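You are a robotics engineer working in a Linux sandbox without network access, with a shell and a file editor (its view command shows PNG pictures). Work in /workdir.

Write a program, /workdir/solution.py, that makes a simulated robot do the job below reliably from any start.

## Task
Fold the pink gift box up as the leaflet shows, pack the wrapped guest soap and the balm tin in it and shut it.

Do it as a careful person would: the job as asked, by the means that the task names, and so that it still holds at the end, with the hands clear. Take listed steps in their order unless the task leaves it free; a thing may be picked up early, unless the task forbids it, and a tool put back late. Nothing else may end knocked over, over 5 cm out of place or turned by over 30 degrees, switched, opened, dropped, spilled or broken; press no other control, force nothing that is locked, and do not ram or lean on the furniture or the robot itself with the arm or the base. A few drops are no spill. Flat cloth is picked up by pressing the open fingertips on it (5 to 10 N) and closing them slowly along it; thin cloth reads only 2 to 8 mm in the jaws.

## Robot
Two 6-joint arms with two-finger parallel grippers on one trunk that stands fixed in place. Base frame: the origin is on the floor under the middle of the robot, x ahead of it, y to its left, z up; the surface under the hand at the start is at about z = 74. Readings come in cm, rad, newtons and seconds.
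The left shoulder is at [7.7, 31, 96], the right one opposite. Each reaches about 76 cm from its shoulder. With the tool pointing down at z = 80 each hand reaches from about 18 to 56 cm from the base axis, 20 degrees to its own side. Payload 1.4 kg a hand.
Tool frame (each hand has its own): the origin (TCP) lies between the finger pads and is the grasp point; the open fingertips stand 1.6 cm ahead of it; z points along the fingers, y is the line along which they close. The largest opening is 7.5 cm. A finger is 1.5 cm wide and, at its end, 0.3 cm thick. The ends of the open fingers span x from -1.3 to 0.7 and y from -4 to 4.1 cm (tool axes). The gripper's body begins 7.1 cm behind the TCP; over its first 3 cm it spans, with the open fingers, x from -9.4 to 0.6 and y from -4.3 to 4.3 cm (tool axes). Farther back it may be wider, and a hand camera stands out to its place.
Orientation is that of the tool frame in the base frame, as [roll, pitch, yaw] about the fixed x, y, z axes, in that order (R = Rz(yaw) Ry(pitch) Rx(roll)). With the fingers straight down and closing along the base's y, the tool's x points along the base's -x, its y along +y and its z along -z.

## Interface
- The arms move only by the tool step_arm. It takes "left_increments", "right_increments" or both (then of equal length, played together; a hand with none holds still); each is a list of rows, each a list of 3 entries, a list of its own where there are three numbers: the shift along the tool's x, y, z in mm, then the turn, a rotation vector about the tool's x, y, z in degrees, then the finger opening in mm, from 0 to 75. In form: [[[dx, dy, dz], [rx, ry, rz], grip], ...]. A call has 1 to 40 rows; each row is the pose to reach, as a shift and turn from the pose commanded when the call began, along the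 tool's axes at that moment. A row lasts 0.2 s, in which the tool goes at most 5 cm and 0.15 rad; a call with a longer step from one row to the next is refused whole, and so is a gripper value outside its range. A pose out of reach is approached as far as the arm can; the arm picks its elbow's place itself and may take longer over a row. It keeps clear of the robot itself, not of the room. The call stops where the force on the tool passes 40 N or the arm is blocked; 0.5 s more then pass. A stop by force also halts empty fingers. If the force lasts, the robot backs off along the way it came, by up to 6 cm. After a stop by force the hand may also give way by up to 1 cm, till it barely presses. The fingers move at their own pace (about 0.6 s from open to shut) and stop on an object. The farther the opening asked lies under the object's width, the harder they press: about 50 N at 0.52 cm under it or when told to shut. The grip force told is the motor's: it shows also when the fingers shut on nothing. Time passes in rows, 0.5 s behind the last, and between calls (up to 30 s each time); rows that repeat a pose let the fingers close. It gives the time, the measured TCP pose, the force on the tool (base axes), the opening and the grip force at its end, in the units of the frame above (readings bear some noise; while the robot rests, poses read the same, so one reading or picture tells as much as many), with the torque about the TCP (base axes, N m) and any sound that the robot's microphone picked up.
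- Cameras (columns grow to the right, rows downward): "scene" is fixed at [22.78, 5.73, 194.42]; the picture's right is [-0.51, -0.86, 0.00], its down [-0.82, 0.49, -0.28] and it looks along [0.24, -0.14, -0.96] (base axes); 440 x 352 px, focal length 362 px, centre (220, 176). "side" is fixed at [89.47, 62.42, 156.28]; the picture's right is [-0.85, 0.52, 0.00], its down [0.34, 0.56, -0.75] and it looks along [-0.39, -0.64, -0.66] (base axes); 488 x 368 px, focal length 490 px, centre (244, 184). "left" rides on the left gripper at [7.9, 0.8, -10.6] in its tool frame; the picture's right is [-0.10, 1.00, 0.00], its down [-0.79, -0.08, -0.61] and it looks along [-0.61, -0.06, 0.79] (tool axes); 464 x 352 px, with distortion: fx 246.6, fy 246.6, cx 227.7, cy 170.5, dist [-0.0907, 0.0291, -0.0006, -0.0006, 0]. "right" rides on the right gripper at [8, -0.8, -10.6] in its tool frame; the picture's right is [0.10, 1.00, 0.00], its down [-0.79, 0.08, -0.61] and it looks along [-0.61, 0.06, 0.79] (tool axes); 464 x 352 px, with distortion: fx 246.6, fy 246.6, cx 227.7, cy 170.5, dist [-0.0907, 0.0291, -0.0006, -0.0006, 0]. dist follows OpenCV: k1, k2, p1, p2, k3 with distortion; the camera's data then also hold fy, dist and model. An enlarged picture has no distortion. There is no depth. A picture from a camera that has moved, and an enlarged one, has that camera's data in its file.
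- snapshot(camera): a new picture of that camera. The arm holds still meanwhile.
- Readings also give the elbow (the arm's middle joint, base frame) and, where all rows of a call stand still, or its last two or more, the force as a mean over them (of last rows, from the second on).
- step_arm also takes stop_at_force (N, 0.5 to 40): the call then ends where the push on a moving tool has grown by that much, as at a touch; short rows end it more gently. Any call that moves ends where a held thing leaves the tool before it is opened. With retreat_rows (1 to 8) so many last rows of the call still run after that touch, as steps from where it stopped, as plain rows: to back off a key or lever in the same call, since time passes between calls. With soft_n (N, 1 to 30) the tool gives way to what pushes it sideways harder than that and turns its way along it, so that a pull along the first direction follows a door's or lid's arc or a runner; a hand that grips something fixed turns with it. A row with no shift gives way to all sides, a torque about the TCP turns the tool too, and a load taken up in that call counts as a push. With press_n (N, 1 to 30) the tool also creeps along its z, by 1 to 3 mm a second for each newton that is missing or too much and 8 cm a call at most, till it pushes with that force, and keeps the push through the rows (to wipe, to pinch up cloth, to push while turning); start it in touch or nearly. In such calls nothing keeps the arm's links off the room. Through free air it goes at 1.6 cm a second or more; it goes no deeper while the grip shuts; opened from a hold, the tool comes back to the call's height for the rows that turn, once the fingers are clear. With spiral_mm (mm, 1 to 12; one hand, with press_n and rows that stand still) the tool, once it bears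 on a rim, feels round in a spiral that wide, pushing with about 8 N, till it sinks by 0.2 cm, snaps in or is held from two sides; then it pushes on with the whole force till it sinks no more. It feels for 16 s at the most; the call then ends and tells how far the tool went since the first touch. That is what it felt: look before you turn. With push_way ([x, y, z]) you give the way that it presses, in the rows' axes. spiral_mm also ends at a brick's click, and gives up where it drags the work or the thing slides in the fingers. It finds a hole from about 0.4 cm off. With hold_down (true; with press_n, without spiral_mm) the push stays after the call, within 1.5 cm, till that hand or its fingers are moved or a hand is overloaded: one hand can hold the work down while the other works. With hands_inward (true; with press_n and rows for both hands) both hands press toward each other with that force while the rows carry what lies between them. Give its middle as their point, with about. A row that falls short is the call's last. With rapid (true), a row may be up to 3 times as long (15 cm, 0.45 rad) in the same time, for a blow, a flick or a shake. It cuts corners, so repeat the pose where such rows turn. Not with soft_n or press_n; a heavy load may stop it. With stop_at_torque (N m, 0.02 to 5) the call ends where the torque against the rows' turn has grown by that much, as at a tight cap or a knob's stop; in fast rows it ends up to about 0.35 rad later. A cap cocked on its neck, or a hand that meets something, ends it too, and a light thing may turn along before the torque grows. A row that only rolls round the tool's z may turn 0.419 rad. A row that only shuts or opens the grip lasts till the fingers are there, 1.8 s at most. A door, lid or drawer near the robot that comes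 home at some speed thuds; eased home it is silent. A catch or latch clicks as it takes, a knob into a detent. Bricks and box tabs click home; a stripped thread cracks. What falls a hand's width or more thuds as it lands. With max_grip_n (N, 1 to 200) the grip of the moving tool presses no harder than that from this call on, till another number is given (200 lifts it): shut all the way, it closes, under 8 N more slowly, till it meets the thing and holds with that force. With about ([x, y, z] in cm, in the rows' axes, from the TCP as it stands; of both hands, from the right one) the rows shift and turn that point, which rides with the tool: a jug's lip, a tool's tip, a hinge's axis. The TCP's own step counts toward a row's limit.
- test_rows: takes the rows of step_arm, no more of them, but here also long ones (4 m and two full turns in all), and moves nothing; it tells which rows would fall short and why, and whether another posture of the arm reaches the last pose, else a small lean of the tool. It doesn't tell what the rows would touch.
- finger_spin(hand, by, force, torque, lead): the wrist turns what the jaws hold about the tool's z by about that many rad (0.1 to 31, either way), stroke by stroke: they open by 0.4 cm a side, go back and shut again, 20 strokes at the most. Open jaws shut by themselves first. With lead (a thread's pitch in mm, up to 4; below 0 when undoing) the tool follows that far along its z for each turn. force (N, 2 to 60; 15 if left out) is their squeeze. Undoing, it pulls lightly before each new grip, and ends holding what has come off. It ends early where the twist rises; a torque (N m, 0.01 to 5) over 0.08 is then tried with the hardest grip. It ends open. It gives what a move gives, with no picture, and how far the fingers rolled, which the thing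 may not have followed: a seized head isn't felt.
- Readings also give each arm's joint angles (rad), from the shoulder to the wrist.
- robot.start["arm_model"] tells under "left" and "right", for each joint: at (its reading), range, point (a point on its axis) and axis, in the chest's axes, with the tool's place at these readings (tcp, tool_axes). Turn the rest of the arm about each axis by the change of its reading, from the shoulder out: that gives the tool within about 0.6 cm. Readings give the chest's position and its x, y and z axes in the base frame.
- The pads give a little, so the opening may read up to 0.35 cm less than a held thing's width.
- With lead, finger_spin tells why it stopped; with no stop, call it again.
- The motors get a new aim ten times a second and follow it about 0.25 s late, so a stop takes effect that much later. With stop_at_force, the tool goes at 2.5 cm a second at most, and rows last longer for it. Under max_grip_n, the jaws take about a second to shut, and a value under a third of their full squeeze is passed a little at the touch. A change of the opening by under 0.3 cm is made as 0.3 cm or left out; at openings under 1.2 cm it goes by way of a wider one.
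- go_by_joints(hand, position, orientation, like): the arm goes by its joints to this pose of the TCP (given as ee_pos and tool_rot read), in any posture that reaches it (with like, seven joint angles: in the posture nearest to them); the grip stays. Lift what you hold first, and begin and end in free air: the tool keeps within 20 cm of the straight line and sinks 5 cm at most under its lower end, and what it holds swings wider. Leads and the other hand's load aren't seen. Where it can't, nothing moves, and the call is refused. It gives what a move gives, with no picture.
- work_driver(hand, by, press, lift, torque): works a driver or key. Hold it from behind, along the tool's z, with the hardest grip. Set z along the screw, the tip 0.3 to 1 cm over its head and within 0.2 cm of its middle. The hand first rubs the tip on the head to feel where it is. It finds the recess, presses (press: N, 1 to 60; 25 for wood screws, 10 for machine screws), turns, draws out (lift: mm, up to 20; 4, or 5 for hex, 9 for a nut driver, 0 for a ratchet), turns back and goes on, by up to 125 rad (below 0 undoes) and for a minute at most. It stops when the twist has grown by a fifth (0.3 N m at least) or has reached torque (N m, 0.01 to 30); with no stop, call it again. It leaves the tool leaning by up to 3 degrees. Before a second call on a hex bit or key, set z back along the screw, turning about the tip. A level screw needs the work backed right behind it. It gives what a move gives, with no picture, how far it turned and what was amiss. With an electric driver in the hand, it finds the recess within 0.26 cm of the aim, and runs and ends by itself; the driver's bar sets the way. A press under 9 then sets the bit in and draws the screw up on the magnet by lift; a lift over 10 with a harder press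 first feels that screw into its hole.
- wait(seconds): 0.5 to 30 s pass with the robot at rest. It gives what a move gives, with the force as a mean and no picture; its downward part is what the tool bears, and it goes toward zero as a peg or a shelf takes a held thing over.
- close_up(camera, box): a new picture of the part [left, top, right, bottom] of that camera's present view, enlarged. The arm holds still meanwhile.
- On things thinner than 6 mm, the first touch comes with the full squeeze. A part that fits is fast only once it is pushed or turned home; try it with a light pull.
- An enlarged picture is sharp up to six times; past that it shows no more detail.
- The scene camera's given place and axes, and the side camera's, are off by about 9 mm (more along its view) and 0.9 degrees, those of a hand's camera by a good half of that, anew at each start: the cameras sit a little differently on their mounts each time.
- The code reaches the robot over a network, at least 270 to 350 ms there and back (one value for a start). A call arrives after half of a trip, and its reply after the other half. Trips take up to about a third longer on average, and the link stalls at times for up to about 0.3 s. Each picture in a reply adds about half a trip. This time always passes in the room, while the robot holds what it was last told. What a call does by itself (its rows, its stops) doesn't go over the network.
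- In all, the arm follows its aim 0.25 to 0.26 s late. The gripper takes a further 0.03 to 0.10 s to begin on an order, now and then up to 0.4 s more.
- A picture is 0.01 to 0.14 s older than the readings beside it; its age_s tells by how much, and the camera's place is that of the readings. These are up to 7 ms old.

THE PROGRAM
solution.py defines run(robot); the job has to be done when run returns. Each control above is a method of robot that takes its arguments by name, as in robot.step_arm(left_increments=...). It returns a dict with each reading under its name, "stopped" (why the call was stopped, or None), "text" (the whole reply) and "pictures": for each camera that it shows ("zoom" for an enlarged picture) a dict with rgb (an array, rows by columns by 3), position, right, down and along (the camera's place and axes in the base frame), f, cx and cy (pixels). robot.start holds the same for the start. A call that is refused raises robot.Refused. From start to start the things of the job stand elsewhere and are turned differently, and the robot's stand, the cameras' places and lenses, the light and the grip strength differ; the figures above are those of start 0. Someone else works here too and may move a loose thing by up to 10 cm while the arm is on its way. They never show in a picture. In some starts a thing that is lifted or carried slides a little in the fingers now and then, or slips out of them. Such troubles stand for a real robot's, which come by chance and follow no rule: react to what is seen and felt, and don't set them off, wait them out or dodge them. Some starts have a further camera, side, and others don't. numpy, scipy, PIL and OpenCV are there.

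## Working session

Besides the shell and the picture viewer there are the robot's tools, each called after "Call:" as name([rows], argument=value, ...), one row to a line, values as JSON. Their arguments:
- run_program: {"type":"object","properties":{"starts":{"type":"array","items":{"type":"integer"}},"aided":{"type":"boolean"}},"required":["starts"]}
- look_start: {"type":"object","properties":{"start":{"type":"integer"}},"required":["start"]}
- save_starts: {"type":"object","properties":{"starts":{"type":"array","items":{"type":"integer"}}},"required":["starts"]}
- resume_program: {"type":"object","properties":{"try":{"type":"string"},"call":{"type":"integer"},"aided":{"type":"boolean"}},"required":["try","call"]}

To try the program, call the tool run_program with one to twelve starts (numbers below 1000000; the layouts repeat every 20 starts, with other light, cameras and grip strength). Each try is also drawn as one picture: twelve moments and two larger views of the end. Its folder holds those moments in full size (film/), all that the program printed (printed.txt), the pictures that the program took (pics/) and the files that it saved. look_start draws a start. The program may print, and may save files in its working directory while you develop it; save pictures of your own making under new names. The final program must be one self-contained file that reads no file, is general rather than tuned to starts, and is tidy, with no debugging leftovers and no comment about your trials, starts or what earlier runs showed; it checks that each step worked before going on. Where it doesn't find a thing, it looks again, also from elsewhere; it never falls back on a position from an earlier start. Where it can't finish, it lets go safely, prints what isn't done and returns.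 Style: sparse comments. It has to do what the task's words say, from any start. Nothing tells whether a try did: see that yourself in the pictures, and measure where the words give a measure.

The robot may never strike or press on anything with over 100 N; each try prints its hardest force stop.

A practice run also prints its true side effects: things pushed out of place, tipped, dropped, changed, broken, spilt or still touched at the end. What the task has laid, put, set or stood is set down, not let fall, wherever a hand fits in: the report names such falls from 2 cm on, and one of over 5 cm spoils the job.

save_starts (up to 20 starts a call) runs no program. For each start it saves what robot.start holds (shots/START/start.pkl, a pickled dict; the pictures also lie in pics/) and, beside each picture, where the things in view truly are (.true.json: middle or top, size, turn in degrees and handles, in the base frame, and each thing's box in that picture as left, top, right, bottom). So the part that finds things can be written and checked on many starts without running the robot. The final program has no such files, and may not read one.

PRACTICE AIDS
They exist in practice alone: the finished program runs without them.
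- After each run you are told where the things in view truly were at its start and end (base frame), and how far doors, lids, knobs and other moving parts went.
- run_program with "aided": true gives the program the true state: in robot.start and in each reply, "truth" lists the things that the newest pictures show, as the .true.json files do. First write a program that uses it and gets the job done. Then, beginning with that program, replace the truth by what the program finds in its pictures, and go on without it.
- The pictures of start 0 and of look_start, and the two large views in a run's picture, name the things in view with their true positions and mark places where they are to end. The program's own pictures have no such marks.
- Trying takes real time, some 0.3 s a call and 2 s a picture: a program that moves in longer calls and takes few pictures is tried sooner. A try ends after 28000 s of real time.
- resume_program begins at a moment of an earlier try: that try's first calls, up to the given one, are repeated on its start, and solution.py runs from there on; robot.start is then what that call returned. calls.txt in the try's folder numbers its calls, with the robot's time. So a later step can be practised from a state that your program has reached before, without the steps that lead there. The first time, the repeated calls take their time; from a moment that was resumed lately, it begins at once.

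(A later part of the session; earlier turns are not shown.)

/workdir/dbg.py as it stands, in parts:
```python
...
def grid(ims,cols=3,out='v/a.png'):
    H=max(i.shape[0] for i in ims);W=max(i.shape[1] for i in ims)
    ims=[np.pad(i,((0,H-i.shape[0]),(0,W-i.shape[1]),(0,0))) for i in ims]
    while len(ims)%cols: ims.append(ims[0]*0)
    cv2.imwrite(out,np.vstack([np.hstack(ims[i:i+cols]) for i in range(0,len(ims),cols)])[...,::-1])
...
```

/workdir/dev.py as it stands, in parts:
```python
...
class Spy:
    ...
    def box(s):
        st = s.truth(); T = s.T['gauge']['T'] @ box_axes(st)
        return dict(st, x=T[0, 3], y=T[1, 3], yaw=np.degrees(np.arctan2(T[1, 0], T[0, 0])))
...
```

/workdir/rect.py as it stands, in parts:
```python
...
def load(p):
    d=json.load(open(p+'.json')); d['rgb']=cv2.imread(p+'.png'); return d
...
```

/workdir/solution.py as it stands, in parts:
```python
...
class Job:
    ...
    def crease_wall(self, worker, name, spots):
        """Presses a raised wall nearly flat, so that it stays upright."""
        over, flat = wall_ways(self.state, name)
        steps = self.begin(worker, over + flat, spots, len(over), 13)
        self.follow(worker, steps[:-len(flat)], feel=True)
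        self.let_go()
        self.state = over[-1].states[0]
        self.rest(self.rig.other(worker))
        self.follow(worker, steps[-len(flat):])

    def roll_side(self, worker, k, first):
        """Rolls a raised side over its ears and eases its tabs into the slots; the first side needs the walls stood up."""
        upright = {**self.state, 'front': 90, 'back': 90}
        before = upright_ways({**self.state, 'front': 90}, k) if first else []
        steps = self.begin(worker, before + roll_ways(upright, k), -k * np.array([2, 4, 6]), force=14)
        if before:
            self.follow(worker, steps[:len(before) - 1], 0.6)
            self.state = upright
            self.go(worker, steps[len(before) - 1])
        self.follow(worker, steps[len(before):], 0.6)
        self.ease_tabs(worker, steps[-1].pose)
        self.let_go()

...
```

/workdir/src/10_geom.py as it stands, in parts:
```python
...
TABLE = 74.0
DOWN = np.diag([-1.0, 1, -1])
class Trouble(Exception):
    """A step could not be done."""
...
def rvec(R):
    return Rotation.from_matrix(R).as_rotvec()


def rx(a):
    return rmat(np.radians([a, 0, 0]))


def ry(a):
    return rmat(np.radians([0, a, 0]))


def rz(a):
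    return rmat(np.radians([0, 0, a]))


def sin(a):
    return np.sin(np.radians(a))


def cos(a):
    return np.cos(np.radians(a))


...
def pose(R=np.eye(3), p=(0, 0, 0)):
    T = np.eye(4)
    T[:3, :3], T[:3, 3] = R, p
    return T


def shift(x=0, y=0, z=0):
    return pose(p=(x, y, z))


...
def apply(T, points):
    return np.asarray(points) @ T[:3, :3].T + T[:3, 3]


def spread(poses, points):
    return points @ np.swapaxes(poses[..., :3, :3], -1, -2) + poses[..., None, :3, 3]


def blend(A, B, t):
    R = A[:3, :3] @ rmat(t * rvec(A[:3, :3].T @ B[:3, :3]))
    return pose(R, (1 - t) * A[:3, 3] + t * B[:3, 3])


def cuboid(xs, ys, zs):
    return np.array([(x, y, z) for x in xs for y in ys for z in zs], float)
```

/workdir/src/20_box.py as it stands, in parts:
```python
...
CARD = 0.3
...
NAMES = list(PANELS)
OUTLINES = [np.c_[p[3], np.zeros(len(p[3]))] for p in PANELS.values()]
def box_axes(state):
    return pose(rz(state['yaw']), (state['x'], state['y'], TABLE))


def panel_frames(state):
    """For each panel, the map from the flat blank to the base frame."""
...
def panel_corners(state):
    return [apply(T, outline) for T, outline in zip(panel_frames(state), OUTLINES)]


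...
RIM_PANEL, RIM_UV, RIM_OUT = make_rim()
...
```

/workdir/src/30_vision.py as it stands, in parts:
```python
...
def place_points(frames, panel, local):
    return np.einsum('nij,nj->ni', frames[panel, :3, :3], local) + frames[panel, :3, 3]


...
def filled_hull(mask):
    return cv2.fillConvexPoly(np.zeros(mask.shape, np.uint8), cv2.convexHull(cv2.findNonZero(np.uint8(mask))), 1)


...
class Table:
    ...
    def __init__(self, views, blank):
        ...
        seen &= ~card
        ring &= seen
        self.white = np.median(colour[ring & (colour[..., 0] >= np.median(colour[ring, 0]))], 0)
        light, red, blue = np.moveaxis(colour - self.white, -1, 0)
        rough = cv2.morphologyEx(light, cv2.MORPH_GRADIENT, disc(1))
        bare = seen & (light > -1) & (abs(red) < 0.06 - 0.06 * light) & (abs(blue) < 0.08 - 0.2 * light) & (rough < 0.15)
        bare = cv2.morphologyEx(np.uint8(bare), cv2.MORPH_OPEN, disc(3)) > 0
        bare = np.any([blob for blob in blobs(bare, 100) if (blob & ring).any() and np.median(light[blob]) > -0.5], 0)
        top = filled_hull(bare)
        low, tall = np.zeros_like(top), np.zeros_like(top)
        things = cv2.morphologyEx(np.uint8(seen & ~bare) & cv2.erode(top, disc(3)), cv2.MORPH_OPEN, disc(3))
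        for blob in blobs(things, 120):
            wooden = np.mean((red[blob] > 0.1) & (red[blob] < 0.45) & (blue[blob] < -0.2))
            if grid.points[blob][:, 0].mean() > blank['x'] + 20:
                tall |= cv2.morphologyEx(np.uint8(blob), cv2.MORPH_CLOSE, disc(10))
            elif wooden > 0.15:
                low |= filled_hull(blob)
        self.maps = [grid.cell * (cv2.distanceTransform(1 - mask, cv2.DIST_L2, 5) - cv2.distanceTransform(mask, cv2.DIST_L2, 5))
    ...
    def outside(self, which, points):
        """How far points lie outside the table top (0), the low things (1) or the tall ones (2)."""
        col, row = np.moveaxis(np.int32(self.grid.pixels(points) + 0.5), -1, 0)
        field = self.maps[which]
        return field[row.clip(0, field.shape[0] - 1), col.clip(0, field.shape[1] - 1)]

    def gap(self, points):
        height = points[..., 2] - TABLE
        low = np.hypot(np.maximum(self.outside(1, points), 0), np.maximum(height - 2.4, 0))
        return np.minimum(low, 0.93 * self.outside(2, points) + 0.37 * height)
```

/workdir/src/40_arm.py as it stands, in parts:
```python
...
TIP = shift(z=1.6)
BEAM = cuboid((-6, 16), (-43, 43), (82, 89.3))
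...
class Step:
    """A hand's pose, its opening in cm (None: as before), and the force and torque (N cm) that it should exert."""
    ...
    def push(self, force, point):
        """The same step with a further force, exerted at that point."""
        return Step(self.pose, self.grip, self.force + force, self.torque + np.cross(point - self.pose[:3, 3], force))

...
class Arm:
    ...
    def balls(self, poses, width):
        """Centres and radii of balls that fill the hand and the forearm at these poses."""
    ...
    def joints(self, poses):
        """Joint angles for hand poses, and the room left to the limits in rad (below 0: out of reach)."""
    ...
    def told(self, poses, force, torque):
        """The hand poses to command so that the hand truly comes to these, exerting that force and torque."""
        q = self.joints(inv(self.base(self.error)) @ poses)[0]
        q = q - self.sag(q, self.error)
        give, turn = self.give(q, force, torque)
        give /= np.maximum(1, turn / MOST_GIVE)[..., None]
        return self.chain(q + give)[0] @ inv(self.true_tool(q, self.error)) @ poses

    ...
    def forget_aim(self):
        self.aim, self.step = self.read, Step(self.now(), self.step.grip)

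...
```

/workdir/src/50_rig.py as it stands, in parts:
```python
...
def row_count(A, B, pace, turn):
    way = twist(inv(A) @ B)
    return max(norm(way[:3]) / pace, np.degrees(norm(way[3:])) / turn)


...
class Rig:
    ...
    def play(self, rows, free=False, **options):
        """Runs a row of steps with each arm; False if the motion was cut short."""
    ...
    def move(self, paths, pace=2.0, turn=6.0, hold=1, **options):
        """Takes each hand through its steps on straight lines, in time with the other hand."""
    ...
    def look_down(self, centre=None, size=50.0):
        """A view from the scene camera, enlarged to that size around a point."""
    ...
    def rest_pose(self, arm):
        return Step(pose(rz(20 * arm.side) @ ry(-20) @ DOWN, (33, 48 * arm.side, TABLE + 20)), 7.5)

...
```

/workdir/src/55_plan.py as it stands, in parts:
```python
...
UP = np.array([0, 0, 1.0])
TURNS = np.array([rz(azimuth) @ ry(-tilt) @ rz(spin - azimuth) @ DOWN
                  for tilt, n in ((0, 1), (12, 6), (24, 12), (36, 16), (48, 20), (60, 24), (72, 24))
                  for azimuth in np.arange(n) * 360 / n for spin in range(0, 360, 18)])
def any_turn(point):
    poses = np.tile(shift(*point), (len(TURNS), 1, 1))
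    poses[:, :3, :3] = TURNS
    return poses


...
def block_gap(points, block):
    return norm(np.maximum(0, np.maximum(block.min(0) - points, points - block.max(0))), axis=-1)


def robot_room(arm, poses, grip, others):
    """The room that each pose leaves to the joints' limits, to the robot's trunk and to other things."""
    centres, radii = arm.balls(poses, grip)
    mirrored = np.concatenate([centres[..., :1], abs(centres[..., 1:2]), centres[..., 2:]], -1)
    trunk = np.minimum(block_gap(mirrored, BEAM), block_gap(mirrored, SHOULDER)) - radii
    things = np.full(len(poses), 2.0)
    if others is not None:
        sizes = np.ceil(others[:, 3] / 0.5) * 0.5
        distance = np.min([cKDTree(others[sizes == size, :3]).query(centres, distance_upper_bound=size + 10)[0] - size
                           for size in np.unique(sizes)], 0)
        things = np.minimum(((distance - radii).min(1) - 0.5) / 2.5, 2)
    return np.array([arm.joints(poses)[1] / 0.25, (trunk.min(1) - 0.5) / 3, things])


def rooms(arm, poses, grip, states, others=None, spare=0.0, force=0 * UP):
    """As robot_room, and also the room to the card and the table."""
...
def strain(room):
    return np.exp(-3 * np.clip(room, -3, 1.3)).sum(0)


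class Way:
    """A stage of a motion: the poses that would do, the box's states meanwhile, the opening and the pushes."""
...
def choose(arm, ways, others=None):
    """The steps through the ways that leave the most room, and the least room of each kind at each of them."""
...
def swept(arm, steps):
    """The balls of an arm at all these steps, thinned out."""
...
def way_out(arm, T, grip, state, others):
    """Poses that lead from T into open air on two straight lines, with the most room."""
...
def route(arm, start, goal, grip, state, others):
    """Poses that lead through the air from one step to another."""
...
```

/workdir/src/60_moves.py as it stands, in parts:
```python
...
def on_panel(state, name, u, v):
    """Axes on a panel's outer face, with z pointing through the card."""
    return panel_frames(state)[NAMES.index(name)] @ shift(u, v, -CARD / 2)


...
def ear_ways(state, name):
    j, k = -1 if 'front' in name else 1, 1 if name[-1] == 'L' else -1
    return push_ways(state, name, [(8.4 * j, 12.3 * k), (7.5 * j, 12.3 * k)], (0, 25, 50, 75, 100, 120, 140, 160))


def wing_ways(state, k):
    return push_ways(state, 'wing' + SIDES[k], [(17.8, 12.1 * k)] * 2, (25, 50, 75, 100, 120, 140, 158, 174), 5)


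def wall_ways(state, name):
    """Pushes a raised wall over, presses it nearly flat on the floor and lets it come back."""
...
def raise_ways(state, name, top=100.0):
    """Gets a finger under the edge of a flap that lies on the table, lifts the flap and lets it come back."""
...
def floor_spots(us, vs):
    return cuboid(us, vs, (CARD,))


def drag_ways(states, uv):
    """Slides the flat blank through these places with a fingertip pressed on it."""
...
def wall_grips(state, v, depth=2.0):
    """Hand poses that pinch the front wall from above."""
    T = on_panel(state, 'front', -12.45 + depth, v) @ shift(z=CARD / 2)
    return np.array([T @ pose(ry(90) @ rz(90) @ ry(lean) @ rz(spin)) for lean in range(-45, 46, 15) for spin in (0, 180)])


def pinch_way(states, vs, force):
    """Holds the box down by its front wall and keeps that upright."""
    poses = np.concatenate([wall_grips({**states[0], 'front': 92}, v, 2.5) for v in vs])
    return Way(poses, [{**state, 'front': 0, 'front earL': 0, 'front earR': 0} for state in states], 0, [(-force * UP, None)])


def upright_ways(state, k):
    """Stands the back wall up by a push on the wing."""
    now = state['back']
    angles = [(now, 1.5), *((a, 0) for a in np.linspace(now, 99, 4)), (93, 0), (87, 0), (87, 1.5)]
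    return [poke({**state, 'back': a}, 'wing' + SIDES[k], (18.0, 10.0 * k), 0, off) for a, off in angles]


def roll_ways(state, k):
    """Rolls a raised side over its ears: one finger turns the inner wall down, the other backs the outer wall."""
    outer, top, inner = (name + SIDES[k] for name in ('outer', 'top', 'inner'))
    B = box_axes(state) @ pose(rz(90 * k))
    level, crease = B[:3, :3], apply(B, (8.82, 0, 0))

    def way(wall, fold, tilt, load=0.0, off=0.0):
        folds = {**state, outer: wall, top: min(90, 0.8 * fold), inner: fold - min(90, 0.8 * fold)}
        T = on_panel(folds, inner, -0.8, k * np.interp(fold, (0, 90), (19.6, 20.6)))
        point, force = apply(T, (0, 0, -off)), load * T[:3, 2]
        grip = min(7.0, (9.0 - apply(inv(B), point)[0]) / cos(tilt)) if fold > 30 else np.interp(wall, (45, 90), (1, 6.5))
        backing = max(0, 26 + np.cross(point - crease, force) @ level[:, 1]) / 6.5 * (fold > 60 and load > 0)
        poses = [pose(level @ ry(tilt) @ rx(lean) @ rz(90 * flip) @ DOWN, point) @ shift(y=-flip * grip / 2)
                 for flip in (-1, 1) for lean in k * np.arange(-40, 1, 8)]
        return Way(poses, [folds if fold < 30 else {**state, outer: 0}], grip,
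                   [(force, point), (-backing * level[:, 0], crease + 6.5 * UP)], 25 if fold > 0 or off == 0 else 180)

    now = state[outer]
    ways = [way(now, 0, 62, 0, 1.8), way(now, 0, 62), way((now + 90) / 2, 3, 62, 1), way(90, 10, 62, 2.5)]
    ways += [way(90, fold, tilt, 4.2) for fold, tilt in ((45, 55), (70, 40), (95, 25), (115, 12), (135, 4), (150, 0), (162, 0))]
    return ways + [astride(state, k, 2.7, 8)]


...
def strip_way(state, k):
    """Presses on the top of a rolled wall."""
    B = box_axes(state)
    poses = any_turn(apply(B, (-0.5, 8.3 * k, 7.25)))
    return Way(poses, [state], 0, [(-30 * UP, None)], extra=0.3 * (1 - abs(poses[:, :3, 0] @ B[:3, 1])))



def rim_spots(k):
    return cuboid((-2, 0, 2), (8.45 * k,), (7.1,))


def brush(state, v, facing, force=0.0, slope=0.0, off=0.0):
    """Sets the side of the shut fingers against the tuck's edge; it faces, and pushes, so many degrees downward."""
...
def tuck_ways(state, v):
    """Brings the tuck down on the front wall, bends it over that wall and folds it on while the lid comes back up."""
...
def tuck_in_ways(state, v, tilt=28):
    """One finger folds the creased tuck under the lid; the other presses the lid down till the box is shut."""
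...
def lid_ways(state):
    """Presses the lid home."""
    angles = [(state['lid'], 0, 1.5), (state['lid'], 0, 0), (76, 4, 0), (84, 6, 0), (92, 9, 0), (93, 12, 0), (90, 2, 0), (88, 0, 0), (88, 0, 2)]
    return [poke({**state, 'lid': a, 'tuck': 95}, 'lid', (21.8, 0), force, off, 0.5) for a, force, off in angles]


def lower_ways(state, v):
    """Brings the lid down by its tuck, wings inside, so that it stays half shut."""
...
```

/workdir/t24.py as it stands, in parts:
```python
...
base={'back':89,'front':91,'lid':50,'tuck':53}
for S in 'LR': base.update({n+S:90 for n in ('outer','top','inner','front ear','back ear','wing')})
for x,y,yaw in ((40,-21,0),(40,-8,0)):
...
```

View /workdir/v/a.png

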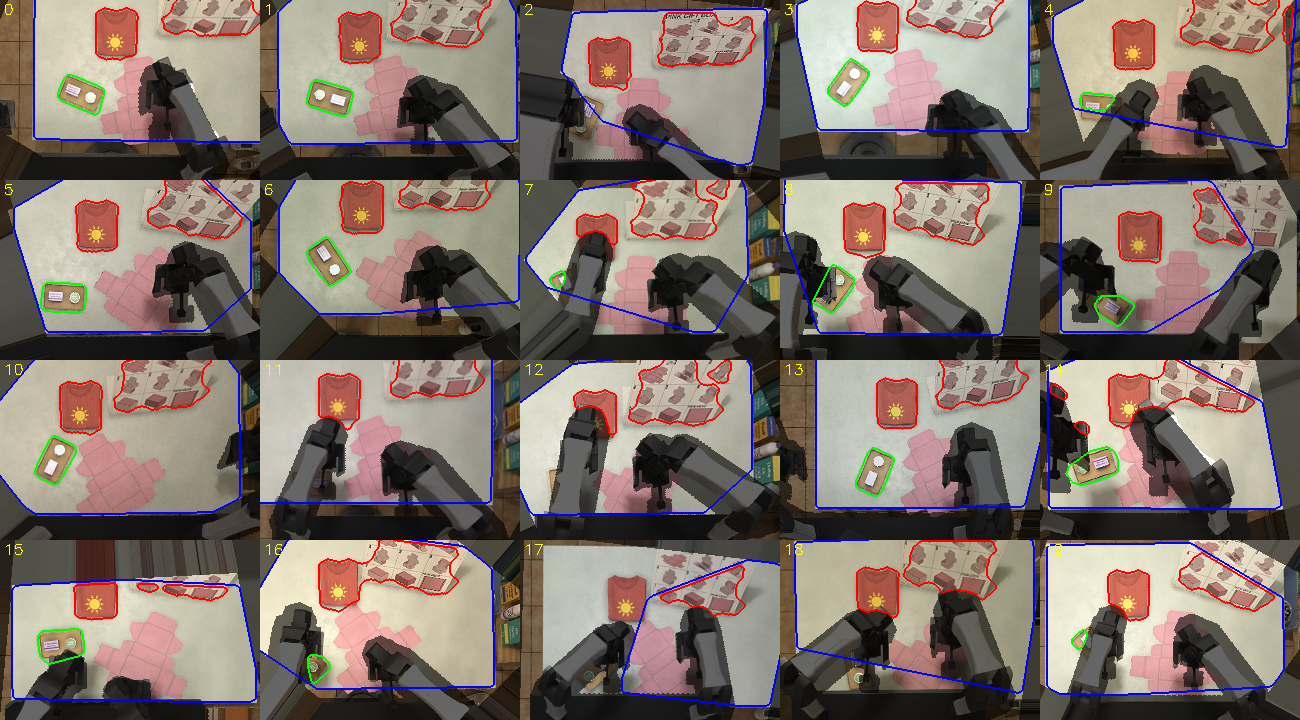

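```bash
cd /workdir && python - <<'E'
import json,glob
seen={}
for s in range(20):
    for f in glob.glob(f'shots/{s}/pics/*.true.json'):
        for t in json.load(open(f))['things']:
            if t['name'] in('wrapped guest soap','balm tin','pink gift box','bamboo tray'): seen.setdefault(s,{})[t['name'][-4:]]=t
print({k:{tuple(seen[s][k]['size']) for s in seen if k in seen[s]} for k in ('soap',' tin',' box','tray')})
for s in seen: print(s,*['%s %.0f,%.0f,%.0f'%(k,*t['centre'][:2],t['yaw']) for k,t in seen[s].items() if k!='tray'],end=' | ')
import pickle; pickle.dump(seen,open('layouts.pkl','wb'))
E
cp -r src src_old_ctx7
python - <<'E'
import re
s=open('/workdir/src/30_vision.py').read()
s=s.replace("""        top = filled_hull(bare)
""","""        top = filled_hull(bare | (norm(grid.points - box_axes(blank)[:3, 3], axis=-1) < 11))
""")
open('/workdir/src/30_vision.py','w').write(s)
s=open('/workdir/src/55_plan.py').read()
s=s.replace("""        things = np.minimum(((distance - radii).min(1) - 0.5) / 2.5, 2)
""","""        things = np.minimum(((distance - radii).min(1) - 0.5) / 2.5, 2)
    things = np.minimum(things, (arm.table.gap(centres) - radii).min(1) / 2)
""")
s+='''def watch_step(arm, points, state, others, scene_eye, heading, slope=42):
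    """A step from which the hand's camera sees the points, and that leaves the scene camera's view of them free."""
    centre = (points.min(0) + points.max(0)) / 2
    ideal = 15 + 1.25 * norm(points - centre, axis=1).max()
    eye = inv(TIP) @ arm.mount
    sight = eye[:3, :3] @ (0, -sin(14), cos(14))
    miss = np.degrees(np.arccos(np.clip(TURNS @ sight @ (rz(heading) @ ry(slope))[:, 0], -1, 1)))
    near, distances = np.argsort(miss)[:500], ideal * np.array([0.8, 1, 1.2])
    poses = np.concatenate([any_turn(centre)[near] @ shift(*-(eye[:3, 3] + d * sight)) for d in distances])
    cost = np.tile((miss[near] / 35) ** 2, 3) + np.repeat([0.2, 0, 0.15], len(near))
    keep = np.argsort(cost + 10 * np.maximum(0, 0.2 - arm.joints(poses)[1]))[:300]
    poses, cost = poses[keep], cost[keep]
    centres, radii = arm.balls(poses, 7.5)
    rays = points[::1 + len(points) // 24] - scene_eye
    rays /= norm(rays, axis=1)[:, None]
    aside = np.sum((centres - scene_eye) ** 2, -1)[..., None] - ((centres - scene_eye) @ rays.T) ** 2
    hidden = (aside < (radii[:, None] + 1.5) ** 2).any(1).mean(1)
    return Step(poses[np.argmin(cost + 3 * hidden + 4 * strain(rooms(arm, poses, 7.5, [state], others, 4.0)))], 7.5)


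'''
open('/workdir/src/55_plan.py','w').write(s)
s=open('/workdir/src/60_moves.py').read().rstrip()
s=s.replace("\n\n\n\ndef rim_spots","\n\n\ndef rim_spots")
s=s.replace("""    now = state[outer]
    ways = [way(now, 0, 62, 0, 1.8), way(now, 0, 62), way((now + 90) / 2, 3, 62, 1), way(90, 10, 62, 2.5)]
    ways += [way(90, fold, tilt, 4.2) for fold, tilt in ((45, 55), (70, 40), (95, 25), (115, 12), (135, 4), (150, 0), (162, 0))]
""","""    now = state[outer]
    ways = [way(now, 0, 62, 0, 1.8), way(now, 0, 62), way((now + 90) / 2, 3, 62, 1), way(90, 10, 62, 2.5)]
    ways += [way(90, fold, tilt, 4.2) for fold, tilt in ((45, 55), (70, 40), (95, 25), (115, 12), (135, 4), (150, 0), (162, 0))]
""")
s+='''


# ---------------------------------------------------------------- the gifts
# A gift's pose lies at the middle of its underside, with x along its length.

class Gift:
    def __init__(self, name, size, berth, turns):
        self.name, self.size, self.berth, self.turns = name, np.array(size), berth, turns
        self.pose = None

    def corners(self):
        return apply(self.pose, cuboid((-0.5, 0.5), (-0.5, 0.5), (0, 1)) * self.size)

    def picks(self):
        """Hand poses that grip it where it lies, for each of the grips."""
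        return np.array([self.pose @ pose(rz(turn)) for turn in self.turns])[None] @ GRIPS[:, None]

    def places(self, state):
        """Hand poses that hold it in its berth in the box, for each of the grips."""
        turns = range(0, 360, 90) if len(self.turns) == 2 else self.turns
        return np.array([box_axes(state) @ pose(rz(turn), (*self.berth, CARD)) for turn in turns])[None] @ GRIPS[:, None]


TILTS = cuboid(range(-36, 37, 6), (-10, -5, 0, 5, 10), (0,))
GRIPS = np.array([pose(rx(roll) @ ry(lean) @ DOWN, (0, 0, 0.4 + 0.6 * sin(abs(lean)) + 2.5 * sin(abs(roll)))) @ shift(z=0.0)
                  for lean, roll, _ in TILTS])
GRIP_COST = 0.3 * (TILTS[:, 0] / 36) ** 2 + 0.6 * (TILTS[:, 1] / 10) ** 2


def ferry(pick, place, state):
    """Hand poses that take a gift low over the table, over the box's wall and above its berth."""
    B = box_axes(state)
    start, end = (apply(inv(B), T[:3, 3]) for T in (pick, place))
    stops = [start, end]
    if start[0] > -6 and (abs(start[:2]) > (6, 9)).any():
        stops.insert(1, np.array([-1.5, 21 * np.sign(start[1]), 0]))
    points = np.concatenate([np.linspace(a, b, 7)[1:] for a, b in zip(stops, stops[1:])])
    points = np.r_[[start], points]
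    beside = norm(np.maximum(abs(points[:, :2]) - (5.8, 9), 0), axis=1)
    points[:, 2] = end[2] + np.interp(beside, (6, 11), (8.6, 3.6))
    turn = np.degrees(rvec(place[:3, :3] @ pick[:3, :3].T)[2])
    return np.array([pose(rz(turn * min(1, i / 6)) @ pick[:3, :3], p) for i, p in enumerate(apply(B, points))])


'''
s=s.replace(" @ shift(z=0.0)","")
open('/workdir/src/60_moves.py','w').write(s)
E
cat > src/70_job.py <<'E'
# ---------------------------------------------------------------- handling the box

PLACE = ('x', 'y', 'yaw')


def paced(poses, grips):
    """Steps at an even pace along a row of poses."""
    time = np.cumsum([0] + [row_count(A, B, 3.5, 7) + 1e-6 for A, B in zip(poses, poses[1:])])
    marks = np.interp(np.linspace(0, time[-1], int(time[-1]) + 2)[1:], time, np.arange(len(time))) - 1e-9
    return [Step(blend(poses[int(m)], poses[int(m) + 1], m % 1), grips[int(m) + 1]) for m in marks]


def place_of(state):
    return np.array([state[key] for key in PLACE])


class Task:
    """A hand's ways, and where, how hard and during how many of them the other hand holds the box down."""

    def __init__(self, worker, ways, spots=None, held=None, force=17.0):
        self.worker, self.ways, self.spots, self.held, self.force = worker, ways, spots, held, force


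class Bench:
    """Knows the state of the box, moves it about and works on it with both hands."""

    def __init__(self, rig, blank, table):
        self.rig, self.table, self.holds = rig, table, {}
        self.state = self.seen = {**dict.fromkeys(NAMES[1:], 0.0), **blank}
        self.left, self.right = rig.arms
        self.left.table = self.right.table = table

    def hand(self, k):
        return self.left if k > 0 else self.right

    def expect(self, **changes):
        self.state = {**self.state, **changes}

    def at(self, place):
        return {**self.state, **dict(zip(PLACE, place))}

    def in_the_way(self, arm):
        other = self.rig.other(arm)
        return swept(other, [other.step])

    def go(self, arm, goal):
        """Takes a hand through the air to a step."""
        for margin in 0.5, 1.5, 2.5:
            grip, others = min(arm.step.grip, goal.grip), self.in_the_way(arm) + (0, 0, 0, margin)
            leave, across, arrive = route(arm, arm.step, goal, grip, self.state, others)
            rows = paced(leave + across + arrive[:1], [arm.step.grip] * len(leave) + [grip] * (len(across) - 1) + [goal.grip] * 2)
            if self.rig.play({arm: rows + rows[-1:] * 2}, free=True) and self.settle(arm, arrive[1:], goal):
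                return
        raise Trouble('the %s arm could not get where it was sent' % arm.name)

    def settle(self, arm, poses, goal):
        for _ in range(3):
            if not poses and norm((arm.now() - goal.pose)[:3, 3]) < 0.3:
                break
            if not self.rig.move({arm: [Step(T, goal.grip) for T in poses or [goal.pose]]}, free=True):
                return False
            poses = []
        return True

    def rest(self, *arms):
        for arm in arms:
            goal = self.rig.rest_pose(arm)
            if norm(goal.pose - arm.step.pose) > 1:
                self.go(arm, goal)

    def gather(self, goals):
        """Takes the hands to their steps, one after the other."""
        first, second = goals
        if robot_room(first, goals[first].pose[None], goals[first].grip, self.in_the_way(first))[2] < 0.6:
            self.rest(second)
        for arm in first, second:
            self.go(arm, goals[arm])

    def views(self):
        """Pictures of the box from both sides and from above."""
        points = np.concatenate(panel_corners(self.state) + panel_corners(self.seen))
        for arm in sorted(self.rig.arms, key=lambda arm: -arm.step.pose[2, 3]):
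            self.go(arm, watch_step(arm, points, self.state, self.in_the_way(arm), self.rig.scene_pose[:3, 3], -60 * arm.side))
        centre = (points.min(0) + points.max(0)) / 2
        return [self.rig.look_down(centre, 10 + 1.8 * norm(points - centre, axis=1).max()), *map(self.rig.look, self.rig.arms)]

    def footing(self, places):
        """The room that the box leaves at each place to other things, to the robot and to the table's edge."""
        points = place_points(panel_frames(self.at((0, 0, 0))), RIM_PANEL, np.c_[RIM_UV, 0 * RIM_PANEL])[::5] - TABLE * UP
        axes = np.array([box_axes(self.at(place)) for place in places])
        points, floor = spread(axes, points), spread(axes, OUTLINES[0])
        return np.min([self.table.gap(points).min(1) / 3, (points[..., 0].min(1) - 9) / 3,
                       block_gap(points, BEAM).min(1) / 2, (1 - self.table.outside(0, floor).max(1)) / 3], 0)

    def between(self, place):
        now = place_of(self.state)
        return [self.at(p) for p in np.linspace(now, place, 3 + int(abs(place[2] - now[2]) / 15))]

    def drag(self, place):
        """Slides the blank toward a place with a fingertip of each hand."""
        now = place_of(self.state)
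        legs = np.ceil(abs(place[2] - now[2]) / 52)
        if legs > 1:
            stops = cuboid(range(28, 46, 2), range(-30, -5, 3), (now[2] + (place[2] - now[2]) / legs,))
            room = [self.footing(np.r_[np.linspace(now, stop, 5)[1:], np.linspace(stop, place, 5)[1:]]) for stop in stops]
            place = stops[np.argmin(strain(np.transpose(room)) + 0.01 * np.sum((stops[:, :2] - (38, -21)) ** 2, 1))]
        states = self.between(place)
        spots = np.array([(0, 19), (0, -19), (0, 12), (0, -12), (0, 0), (-9, 11), (-9, -11), (-9, 0),
                          (9, 11), (9, -11), (9, 0), (18, 4), (18, -4), (26, 0)])
        spots = spots[spots[:, 0] <= (0 if self.state['back'] > 5 else 30)]
        spots = spots[spots[:, 0] >= (0 if self.state['front'] > 5 else -30)]
        tracks = np.array([apply(box_axes(state), np.c_[spots, np.zeros(len(spots))]) for state in states])
        overhang = np.maximum(0, 2 + self.table.outside(0, tracks).max(0))
        awkward = [np.maximum(0, norm(tracks - arm.shoulder, axis=-1).max(0) - 60) + np.maximum(0, 27 - tracks[..., 0].min(0))
                   + 3 * overhang for arm in self.rig.arms]
        apart = tracks[:, :, None] - tracks[:, None]
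        score = (2 * np.minimum(norm(apart[0], axis=-1), 26) + np.minimum(apart[..., 1].min(0), 16)
                 - 3 * (awkward[0][:, None] + awkward[1]))
        best = (-np.inf, None)
        for pair in np.argsort(-score, axis=None)[:6]:
            paths, others, least = {}, None, np.inf
            for arm, i in zip(self.rig.arms, np.unravel_index(pair, score.shape)):
                paths[arm], room = choose(arm, drag_ways(states, spots[i]), others)
                others, least = swept(arm, paths[arm][::2]), min(least, room.min())
            best = max(best, (least, paths), key=lambda option: option[0])
            if least > 0.7:
                break
        self.gather({arm: path[0] for arm, path in best[1].items()})
        self.state = states[-1]
        self.must(best[1], pace=1.0)

    def carry(self, place):
        """Slides the box toward a place by its front wall, as far as one grip will do."""
        states = self.between(place)
        states[1:] = [{**state, 'front': 90} for state in states[1:]]
        poses = np.array([np.concatenate([wall_grips(state, v) for v in (-4, 0, 4)]) for state in states])
        options = []
        for arm in self.rig.arms:
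            room = np.array([rooms(arm, p, 2.5, [state]) for p, state in zip(poses, states)])
            room = np.minimum.accumulate(np.minimum(room, rooms(arm, poses[0] @ shift(z=-4), 2.5, states[:1])))
            worth = np.arange(len(states))[:, None] / len(states) - 3 * strain(room.transpose(1, 0, 2))
            n, i = np.unravel_index(np.argmax(worth[1:]), worth[1:].shape)
            options.append((worth[n + 1, i], arm, poses[:n + 2, i]))
        _, arm, poses = max(options, key=lambda option: option[0])
        self.rest(self.rig.other(arm))
        self.go(arm, Step(poses[0] @ shift(z=-4), 2.5))
        self.must({arm: [Step(poses[0], 2.5)]}, pace=1.0)
        self.must({arm: [Step(poses[0], 0)]}, hold=4)
        self.state = states[len(poses) - 1]
        self.must({arm: [Step(T) for T in poses]}, pace=1.2, turn=4, hold=2)
        self.must({arm: [*[Step(poses[-1], 2.5)] * 4, Step(poses[-1] @ shift(z=-4))]})

    def plan(self, task):
        """The worker's steps, the holder's step and the room that they leave."""
        steps, room = choose(task.worker, task.ways)
        if task.spots is None:
            return steps, None, room
        states = sorted((way.states[0] for way in task.ways[:task.held]), key=lambda state: sum(state.values()))
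        states = list({tuple(round(state[name] / 25) for name in NAMES[1:]): state for state in states}.values())
        hold = (hold_way if np.ndim(task.spots) == 2 else pinch_way)(states, task.spots, task.force)
        (hold,), hold_room = choose(self.rig.other(task.worker), [hold], swept(task.worker, steps[:task.held]))
        return steps, hold, np.r_[room, hold_room]

    def ease(self, tasks, place):
        """The least room that the tasks have with the box at a place."""
        return min((self.plan(task)[2] + (0, 0, 0, 0.5)).min() for task in tasks(self.at(place)))

    def station(self, tasks, usual):
        """A place near the usual one at which the tasks have room, and that room."""
        offsets = cuboid(range(-8, 9, 2), range(-12, 13, 3), (-24, -12, 0, 12, 24))
        places = usual + offsets
        cost = 0.12 * np.sum((offsets / (4, 6, 14)) ** 2, 1) + strain(self.footing(places)[None])
        keep = np.argsort(cost)[:150]
        places, cost = places[keep], cost[keep]
        moves = np.array([box_axes(self.at(place)) for place in places]) @ inv(box_axes(self.at(places[0])))
        for task in tasks(self.at(places[0])):
            steps = self.plan(task)[0][::3]
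            room = robot_room(task.worker, (moves[:, None] @ [step.pose for step in steps]).reshape(-1, 4, 4), 4.0, None)
            cost += 0.3 * strain(room.reshape(3, len(places), -1).min(2))
        best = (-np.inf, None)
        for _ in range(7):
            place = places[np.argmin(cost)]
            room = min(self.ease(tasks, place), self.footing([place])[0])
            best = max(best, (room - 0.02 * norm((place - usual) / (4, 6, 14)), place), key=lambda option: option[0])
            if room > 0.55:
                break
            cost += np.exp(-np.sum(((places - place) / (3, 4, 14)) ** 2, 1)) * (1 + 100 * (places == place).all(1))
        return best

    def bring(self, tasks, usual):
        """Moves the box till the tasks have room."""
        goal = None
        for _ in range(7):
            now = place_of(self.state)
            room = self.ease(tasks, now) if abs(now[2] - usual[2]) < 30 else -9
            if room > 0.45 and (abs(now - usual) < (9, 13, 12)).all():
                return
            if goal is None:
                best, goal = self.station(tasks, np.array(usual, float))
            if room > min(best - 0.12, 0.45) and (abs(now - goal) < (4, 5, 9)).all() or (abs(now - goal) < (0.8, 1, 3)).all():
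                return
            (self.carry if self.state['front'] > 50 else self.drag)(goal)
            self.observe()
        raise Trouble('the box could not be moved into reach')

    def must(self, paths, **options):
        if not self.rig.move(paths, **options):
            raise Trouble('a move was cut short')

    def begin(self, task):
        """Plans a task, brings both hands to it and holds the box down; returns the worker's steps."""
        holder = self.rig.other(task.worker)
        steps, hold, _ = self.plan(task)
        if np.ndim(task.spots) == 2:
            path = [Step(shift(z=2.5) @ hold.pose, 0), Step(hold.pose), hold]
            self.leave = path[1::-1]
        else:
            T = on_panel(self.state, 'front', 0, 0) @ inv(on_panel({**self.state, 'front': 92}, 'front', 0, 0)) @ hold.pose
            path = [Step(T @ shift(z=-4), 2.5), Step(T), *[Step(T, 0)] * 4, Step(hold.pose), hold]
            self.leave = [Step(hold.pose), *[Step(hold.pose, 2)] * 3, Step(hold.pose @ shift(z=-4))]
        self.gather({holder: path[0], task.worker: steps[0]})
        self.holds = {holder: hold}
        self.must({holder: path[1:]}, pace=0.8)
        return steps[1:]

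    def follow(self, worker, steps, pace=0.8, feel=False):
        """Plays the worker's steps; with feel, its push grows where the hand lags and shrinks where it leads."""
        scale = 1.0
        for step in steps:
            step = Step(step.pose, step.grip, scale * step.force, scale * step.torque)
            level = step.force * (1, 1, 0)
            brace = -level * max(0, 1 - 4 / (norm(level) + 1e-6))
            paths = {holder: [hold.push(brace, hold.pose[:3, 3])] for holder, hold in self.holds.items()}
            self.must({worker: [step], **paths}, pace=pace, hold=0)
            if feel and norm(step.force) > 1:
                way = step.force / norm(step.force)
                lead = (worker.told(step.pose, step.force, step.torque) - worker.told(step.pose, 0 * UP, 0 * UP))[:3, 3]
                lag = (step.pose - worker.now())[:3, 3] @ way
                scale = np.clip(scale + 0.5 * lag / max(lead @ way, 1.5), 0.6, 1.4)

    def let_go(self):
        for holder in self.holds:
            self.must({holder: self.leave})
        self.holds = {}

    def work(self, task, feel=False, **result):
        steps = self.begin(task)
        self.expect(**result)
        self.follow(task.worker, steps, feel=feel)
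        self.let_go()

    def back_off(self):
        """Takes both hands clear after a motion was cut short."""
        self.holds = {}
        for arm in self.rig.arms:
            arm.forget_aim()
        self.rig.move({arm: [Step(arm.step.pose, max(arm.step.grip, min(arm.width + 1.2, 7.5)))] for arm in self.rig.arms}, hold=3)
        for arm in self.rig.arms:
            self.rig.move({arm: [Step(T) for T in way_out(arm, arm.now(), arm.step.grip, self.state, self.in_the_way(arm))]}, hold=3)
            arm.forget_aim()


E
cat > src/80_steps.py <<'E'
# ---------------------------------------------------------------- the job

STATIONS = {'back': (39, -15, -100), 'front': (41, -13, -62), 'sides': (38, -21, 0), 'gifts': (36, -6, 0), 'lid': (40, -14, 0)}


def side_of(name):
    return 1 if name[-1] == 'L' else -1


def far_spots(k):
    return floor_spots((-2, 0), (-2 * k, -5 * k))


def leaning_back(state):
    """The state to plan with beside the raised back wall, which gives way to a hand."""
    return {**state, 'back': min(state['back'], 80)}


class Job(Bench):
    def __init__(self, rig, blank, table):
        super().__init__(rig, blank, table)
        self.done, self.tries = set(), Counter()
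        self.gifts = {gift.name: gift for gift in (Gift('tin', (5, 5, 1.8), (0.3, -3.7), range(0, 360, 20)),
                                                   Gift('soap', (7, 4.5, 2), (0.3, 3.2), (0, 180)))}

    def next_step(self):
        """The first step that the box still needs, as a method and what it works on."""
        s = self.state
        if max(s[name] for name in NAMES if 'ear' in name) < 40:
            for wall in 'back', 'front':
                if s[wall] > 72:
                    self.done.add(wall)
                if s[wall] < 25:
                    return self.raise_flap, wall
                if s[wall] < 55 or wall not in self.done:
                    return self.crease_wall, wall
        for side in 'LR':
            for ear in 'front ear' + side, 'back ear' + side:
                if s[ear] < 68 and s['outer' + side] < 25:
                    return self.fold_ear, ear
        for side in 'LR':
            if s['outer' + side] < 25:
                return self.raise_flap, 'outer' + side
            if s['top' + side] + s['inner' + side] < 150:
                return self.roll_side, 'inner' + side
            if 'top' + side not in self.done:
                return self.lock_side, 'top' + side
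        for name in self.gifts:
            if name not in self.done:
                return self.pack, name
        if s['lid'] < 30:
            for wing in 'wingL', 'wingR':
                if s[wing] < 78:
                    return self.fold_wing, wing
            return self.lower_lid, 'lid'
        if s['tuck'] < 38:
            return self.crease_tuck, 'tuck'
        if s['lid'] < 68:
            return self.tuck_in, 'tuck'
        if s['lid'] < 88:
            return self.press_lid, 'lid'

    def run(self):
        while self.next_step():
            step, name = self.next_step()
            self.tries[step.__name__, name] += 1
            if self.tries[step.__name__, name] > 3:
                raise Trouble('%s (%s) did not work' % (step.__name__.replace('_', ' '), name))
            try:
                step(name)
            except Trouble as trouble:
                print('Trying again, as', trouble)
                self.back_off()
            self.observe()

    def ready(self, task, station):
        """Moves the box where a task has room; returns the task."""
        self.bring(lambda state: [task(state)], STATIONS[station])
        return task(self.state)

    def raise_flap(self, name):
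        if name == 'back':
            task = self.ready(lambda s: Task(self.right, raise_ways(s, name), floor_spots((0, -2, -3.5), (0,))), name)
        elif name == 'front':
            task = self.ready(lambda s: Task(self.left, raise_ways(leaning_back(s), name), floor_spots((-2, 0, 2.5), (-2,))), name)
        else:
            task = self.ready(lambda s: Task(self.hand(side_of(name)), raise_ways(s, name), far_spots(side_of(name))), 'sides')
        self.work(task, **{name: 45})

    def crease_wall(self, name):
        """Presses a raised wall nearly flat, so that it stays upright."""
        def task(state):
            over, flat = wall_ways(leaning_back(state), name)
            if name == 'back':
                return Task(self.right, over + flat, floor_spots((-3.2, -3.9), (-4, -1, 2)), len(over), 13)
            return Task(self.left, over + flat, floor_spots((1, 2.5), (-3,)), len(over), 13)

        task = self.ready(task, name)
        steps = self.begin(task)
        self.expect(**{name: 141})
        self.follow(task.worker, steps[:task.held - 1], feel=True)
        self.let_go()
        self.rest(self.rig.other(task.worker))
        self.expect(**{name: 88})
        self.follow(task.worker, steps[task.held - 1:])

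    def fold_ear(self, name):
        k = side_of(name)
        self.work(self.ready(lambda s: Task(self.hand(k), ear_ways(s, name), far_spots(k)), 'sides'), True, **{name: 82})

    def roll_side(self, name):
        """Rolls a raised side over its ears and eases its tabs into the slots; the first side needs the walls stood up."""
        k, first = side_of(name), not self.done & {'topL', 'topR'}

        def task(state):
            before = upright_ways({**state, 'front': 90}, k) if first else []
            return Task(self.hand(k), before + roll_ways({**state, 'front': 90, 'back': 90}, k), -k * np.array([2, 4, 6]), force=14)

        task = self.ready(task, 'sides')
        worker, steps = task.worker, self.begin(task)
        if first:
            count = len(upright_ways(self.state, k)) - 1
            self.follow(worker, steps[:count], 0.6)
            self.expect(front=90, back=90)
            self.go(worker, steps[count])
            steps = steps[count + 1:]
        self.expect(**{part + name[-1]: 90 for part in ('outer', 'top', 'inner', 'front ear', 'back ear')})
        self.follow(worker, steps, 0.6)
        T = steps[-1].pose
        for slack in 0.06, 0.1, 0.16:
            self.rig.play({worker: [Step(T, 0)] * 5})
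            self.rig.play({worker: [Step(T, worker.width + slack, -2 * UP)] * 7})
        self.must({worker: [*[Step(T, 2.8)] * 3, Step(shift(z=6.5) @ T)]})
        self.let_go()

    def lock_side(self, name):
        """Presses a rolled wall down till its tabs click home."""
        k = side_of(name)
        worker = self.hand(k)
        (press,), _ = choose(worker, [strip_way(self.state, k)], self.in_the_way(worker))
        self.go(worker, Step(shift(z=1.5) @ press.pose, 0))
        self.rig.heard = ''
        self.must({worker: [Step(press.pose)]}, pace=0.7)
        for share in 0.2, 0.65, 0.9, 1.1:
            if not self.rig.move({worker: [Step(press.pose, 0, share * press.force)]}) or self.rig.heard.count('click') > 1:
                break
        if 'click' in self.rig.heard:
            self.done.add(name)
        self.must({worker: [Step(press.pose), Step(shift(z=3) @ press.pose)]})

    def grip_costs(self, arm, poses, gift, state, rises):
        """For each grip and turn, the strain of the hand at these poses and so far above them."""
        room = [rooms(arm, shift(z=rise) @ poses.reshape(-1, 4, 4), gift.size[1] + 0.8, [state]) for rise in rises]
        room[0][2] = room[-1][2]
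        return strain(np.min(room, 0)).reshape(poses.shape[:2])

    def pack(self, name):
        """Takes a gift from where it lies and sets it down in the box."""
        gift = self.gifts[name]
        self.find(gift)
        arm = min(self.rig.arms, key=lambda arm: self.grip_costs(arm, gift.picks(), gift, self.state, (0, 5)).min() - 0.2 * arm.side)
        cost = GRIP_COST + self.grip_costs(arm, gift.picks(), gift, self.state, (0, 5)).min(1)
        good = cost < cost.min() + 0.6
        self.bring(lambda s: [Task(arm, [Way(gift.places(s)[good].reshape(-1, 4, 4), [s], gift.size[1] + 0.8)])], STATIONS['gifts'])
        self.rest(self.rig.other(arm))
        self.go(arm, Step(shift(z=6) @ self.trip(arm, gift)[0], 7.2))
        self.find(gift, arm)
        pick, path, place = self.trip(arm, gift)
        self.must({arm: [Step(shift(z=3.5) @ pick, 7.2)]}, free=True)
        self.settle(arm, [], Step(shift(z=3.5) @ pick, 7.2))
        self.must({arm: [Step(pick)]}, pace=0.8, hold=2)
        try:
            self.must({arm: [Step(pick, 0)]}, hold=7, max_grip_n=30)
            for poses in path[:1], path[1:], [shift(z=-0.4) @ place]:
                if abs(arm.width - gift.size[1]) > 0.6:
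                    raise Trouble('the %s was not held' % name)
                self.must({arm: [Step(T) for T in poses]}, pace=2.5 if len(poses) > 1 else 0.9, hold=2)
            self.must({arm: [Step(shift(z=-0.2) @ place, gift.size[1] + 0.8)]}, hold=4)
        finally:
            self.rig.play({arm: [arm.step]}, max_grip_n=200)
        self.must({arm: [Step(shift(z=9) @ place)]}, pace=1.2)
        gift.pose = box_axes(self.state) @ shift(*gift.berth, CARD)
        self.done.add(name)

    def trip(self, arm, gift):
        """The hand's pose to pick a gift, its poses on the way to the box and its pose to set the gift down."""
        picks, places = gift.picks(), gift.places(self.state)
        first, last = self.grip_costs(arm, picks, gift, self.state, (0, 5)), self.grip_costs(arm, places, gift, self.state, (0, 4, 9))
        roll = abs(arm.joints(picks)[0][:, :, None, 5] - arm.joints(places)[0][:, None, :, 5])
        cost, options = GRIP_COST[:, None, None] + first[:, :, None] + last[:, None] + 0.05 * roll ** 2, []
        for g, i, j in zip(*np.unravel_index(np.argsort(cost, axis=None)[:25], cost.shape)):
            path = ferry(picks[g, i], places[g, j], self.state)
            room = rooms(arm, path, gift.size[1], [self.state], self.in_the_way(arm))
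            options.append((cost[g, i, j] + strain(room.min(1)), (picks[g, i], path, places[g, j])))
        return min(options, key=lambda option: option[0])[1]

    def fold_wing(self, name):
        k = side_of(name)
        self.work(self.ready(lambda s: Task(self.hand(k), wing_ways(s, k), k * np.array([-5, -2.5, 0])), 'lid'), True, **{name: 90})

    def closing(self, state):
        """The three tasks that shut the lid."""
        return [Task(self.right, ways, rim_spots(1)) for ways in (
            lower_ways(state, 2), tuck_ways({**state, 'lid': 48}, 3), tuck_in_ways({**state, 'lid': 46, 'tuck': 53}, 2))]

    def lower_lid(self, _):
        self.bring(self.closing, STATIONS['lid'])
        self.work(self.closing(self.state)[0], True, lid=48, wingL=90, wingR=90)

    def crease_tuck(self, _):
        self.work(Task(self.right, tuck_ways(self.state, 3), rim_spots(1)), True, lid=46, tuck=53)

    def tuck_in(self, _):
        self.work(Task(self.right, tuck_in_ways(self.state, 2), rim_spots(1)), lid=91, tuck=88)

    def press_lid(self, _):
        steps, _ = choose(self.right, lid_ways(self.state), self.in_the_way(self.right))
        self.go(self.right, steps[0])
        self.expect(lid=91, tuck=88)
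        self.follow(self.right, steps[1:])


E
sed -i '1i from collections import Counter\n' src/10_geom.py; head -5 src/10_geom.py
```

```text
{'soap': {(7.0, 4.5, 2.0)}, ' tin': {(5.0, 5.0, 1.8)}, ' box': {(17.6, 11.3, 0.3)}, 'tray': {(20.0, 12.0, 1.3)}}
0  box 34,-16,-79 soap 47,21,-112  tin 44,12,-112 | 1  box 36,-15,-77 soap 44,17,73  tin 47,26,73 | 2  box 27,-5,-94 soap 42,21,155  tin 33,25,155 | 3  box 39,-16,-78 soap 49,22,-36  tin 56,17,-36 | 4  box 32,-17,-93 soap 44,26,-95  tin 43,17,-95 | 5  box 32,-15,-122 soap 35,26,-94  tin 35,16,-94 | 6  box 41,-14,-119 soap 57,24,-146  tin 49,19,-146 | 7  box 27,-7,-91 soap 43,31,-154  tin 34,27,-154 | 8  box 27,1,-73 soap 36,33,-36  tin 44,28,-36 | 9  box 29,-15,-91 soap 30,19,57  tin 35,27,57 | 10  box 29,-4,-59 soap 40,30,-27  tin 49,26,-27 | 11  box 38,-10,-68 soap 32,24,92  tin 32,34,92 | 12  box 24,-5,-121 soap 26,31,6  tin 35,32,6 | 13  box 34,-29,-63 soap 37,8,-23  tin 46,4,-23 | 14  box 33,-4,-64 soap 40,24,108  tin 37,33,108 | 15  box 28,-16,-114 soap 41,26,-84  tin 42,17,-84 | 16  box 37,-4,-55 soap 40,36,-132  tin 33,29,-132 | 17  box 28,-22,-54 soap 33,12,133  tin 27,19,133 | 18  box 26,-18,-125 soap 32,16,-171  tin 23,15,-171 | 19  box 33,-14,-96 soap 47,30,-140  tin 40,24,-140 | from collections import Counter

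import cv2
import numpy as np
from numpy.linalg import inv, norm
```

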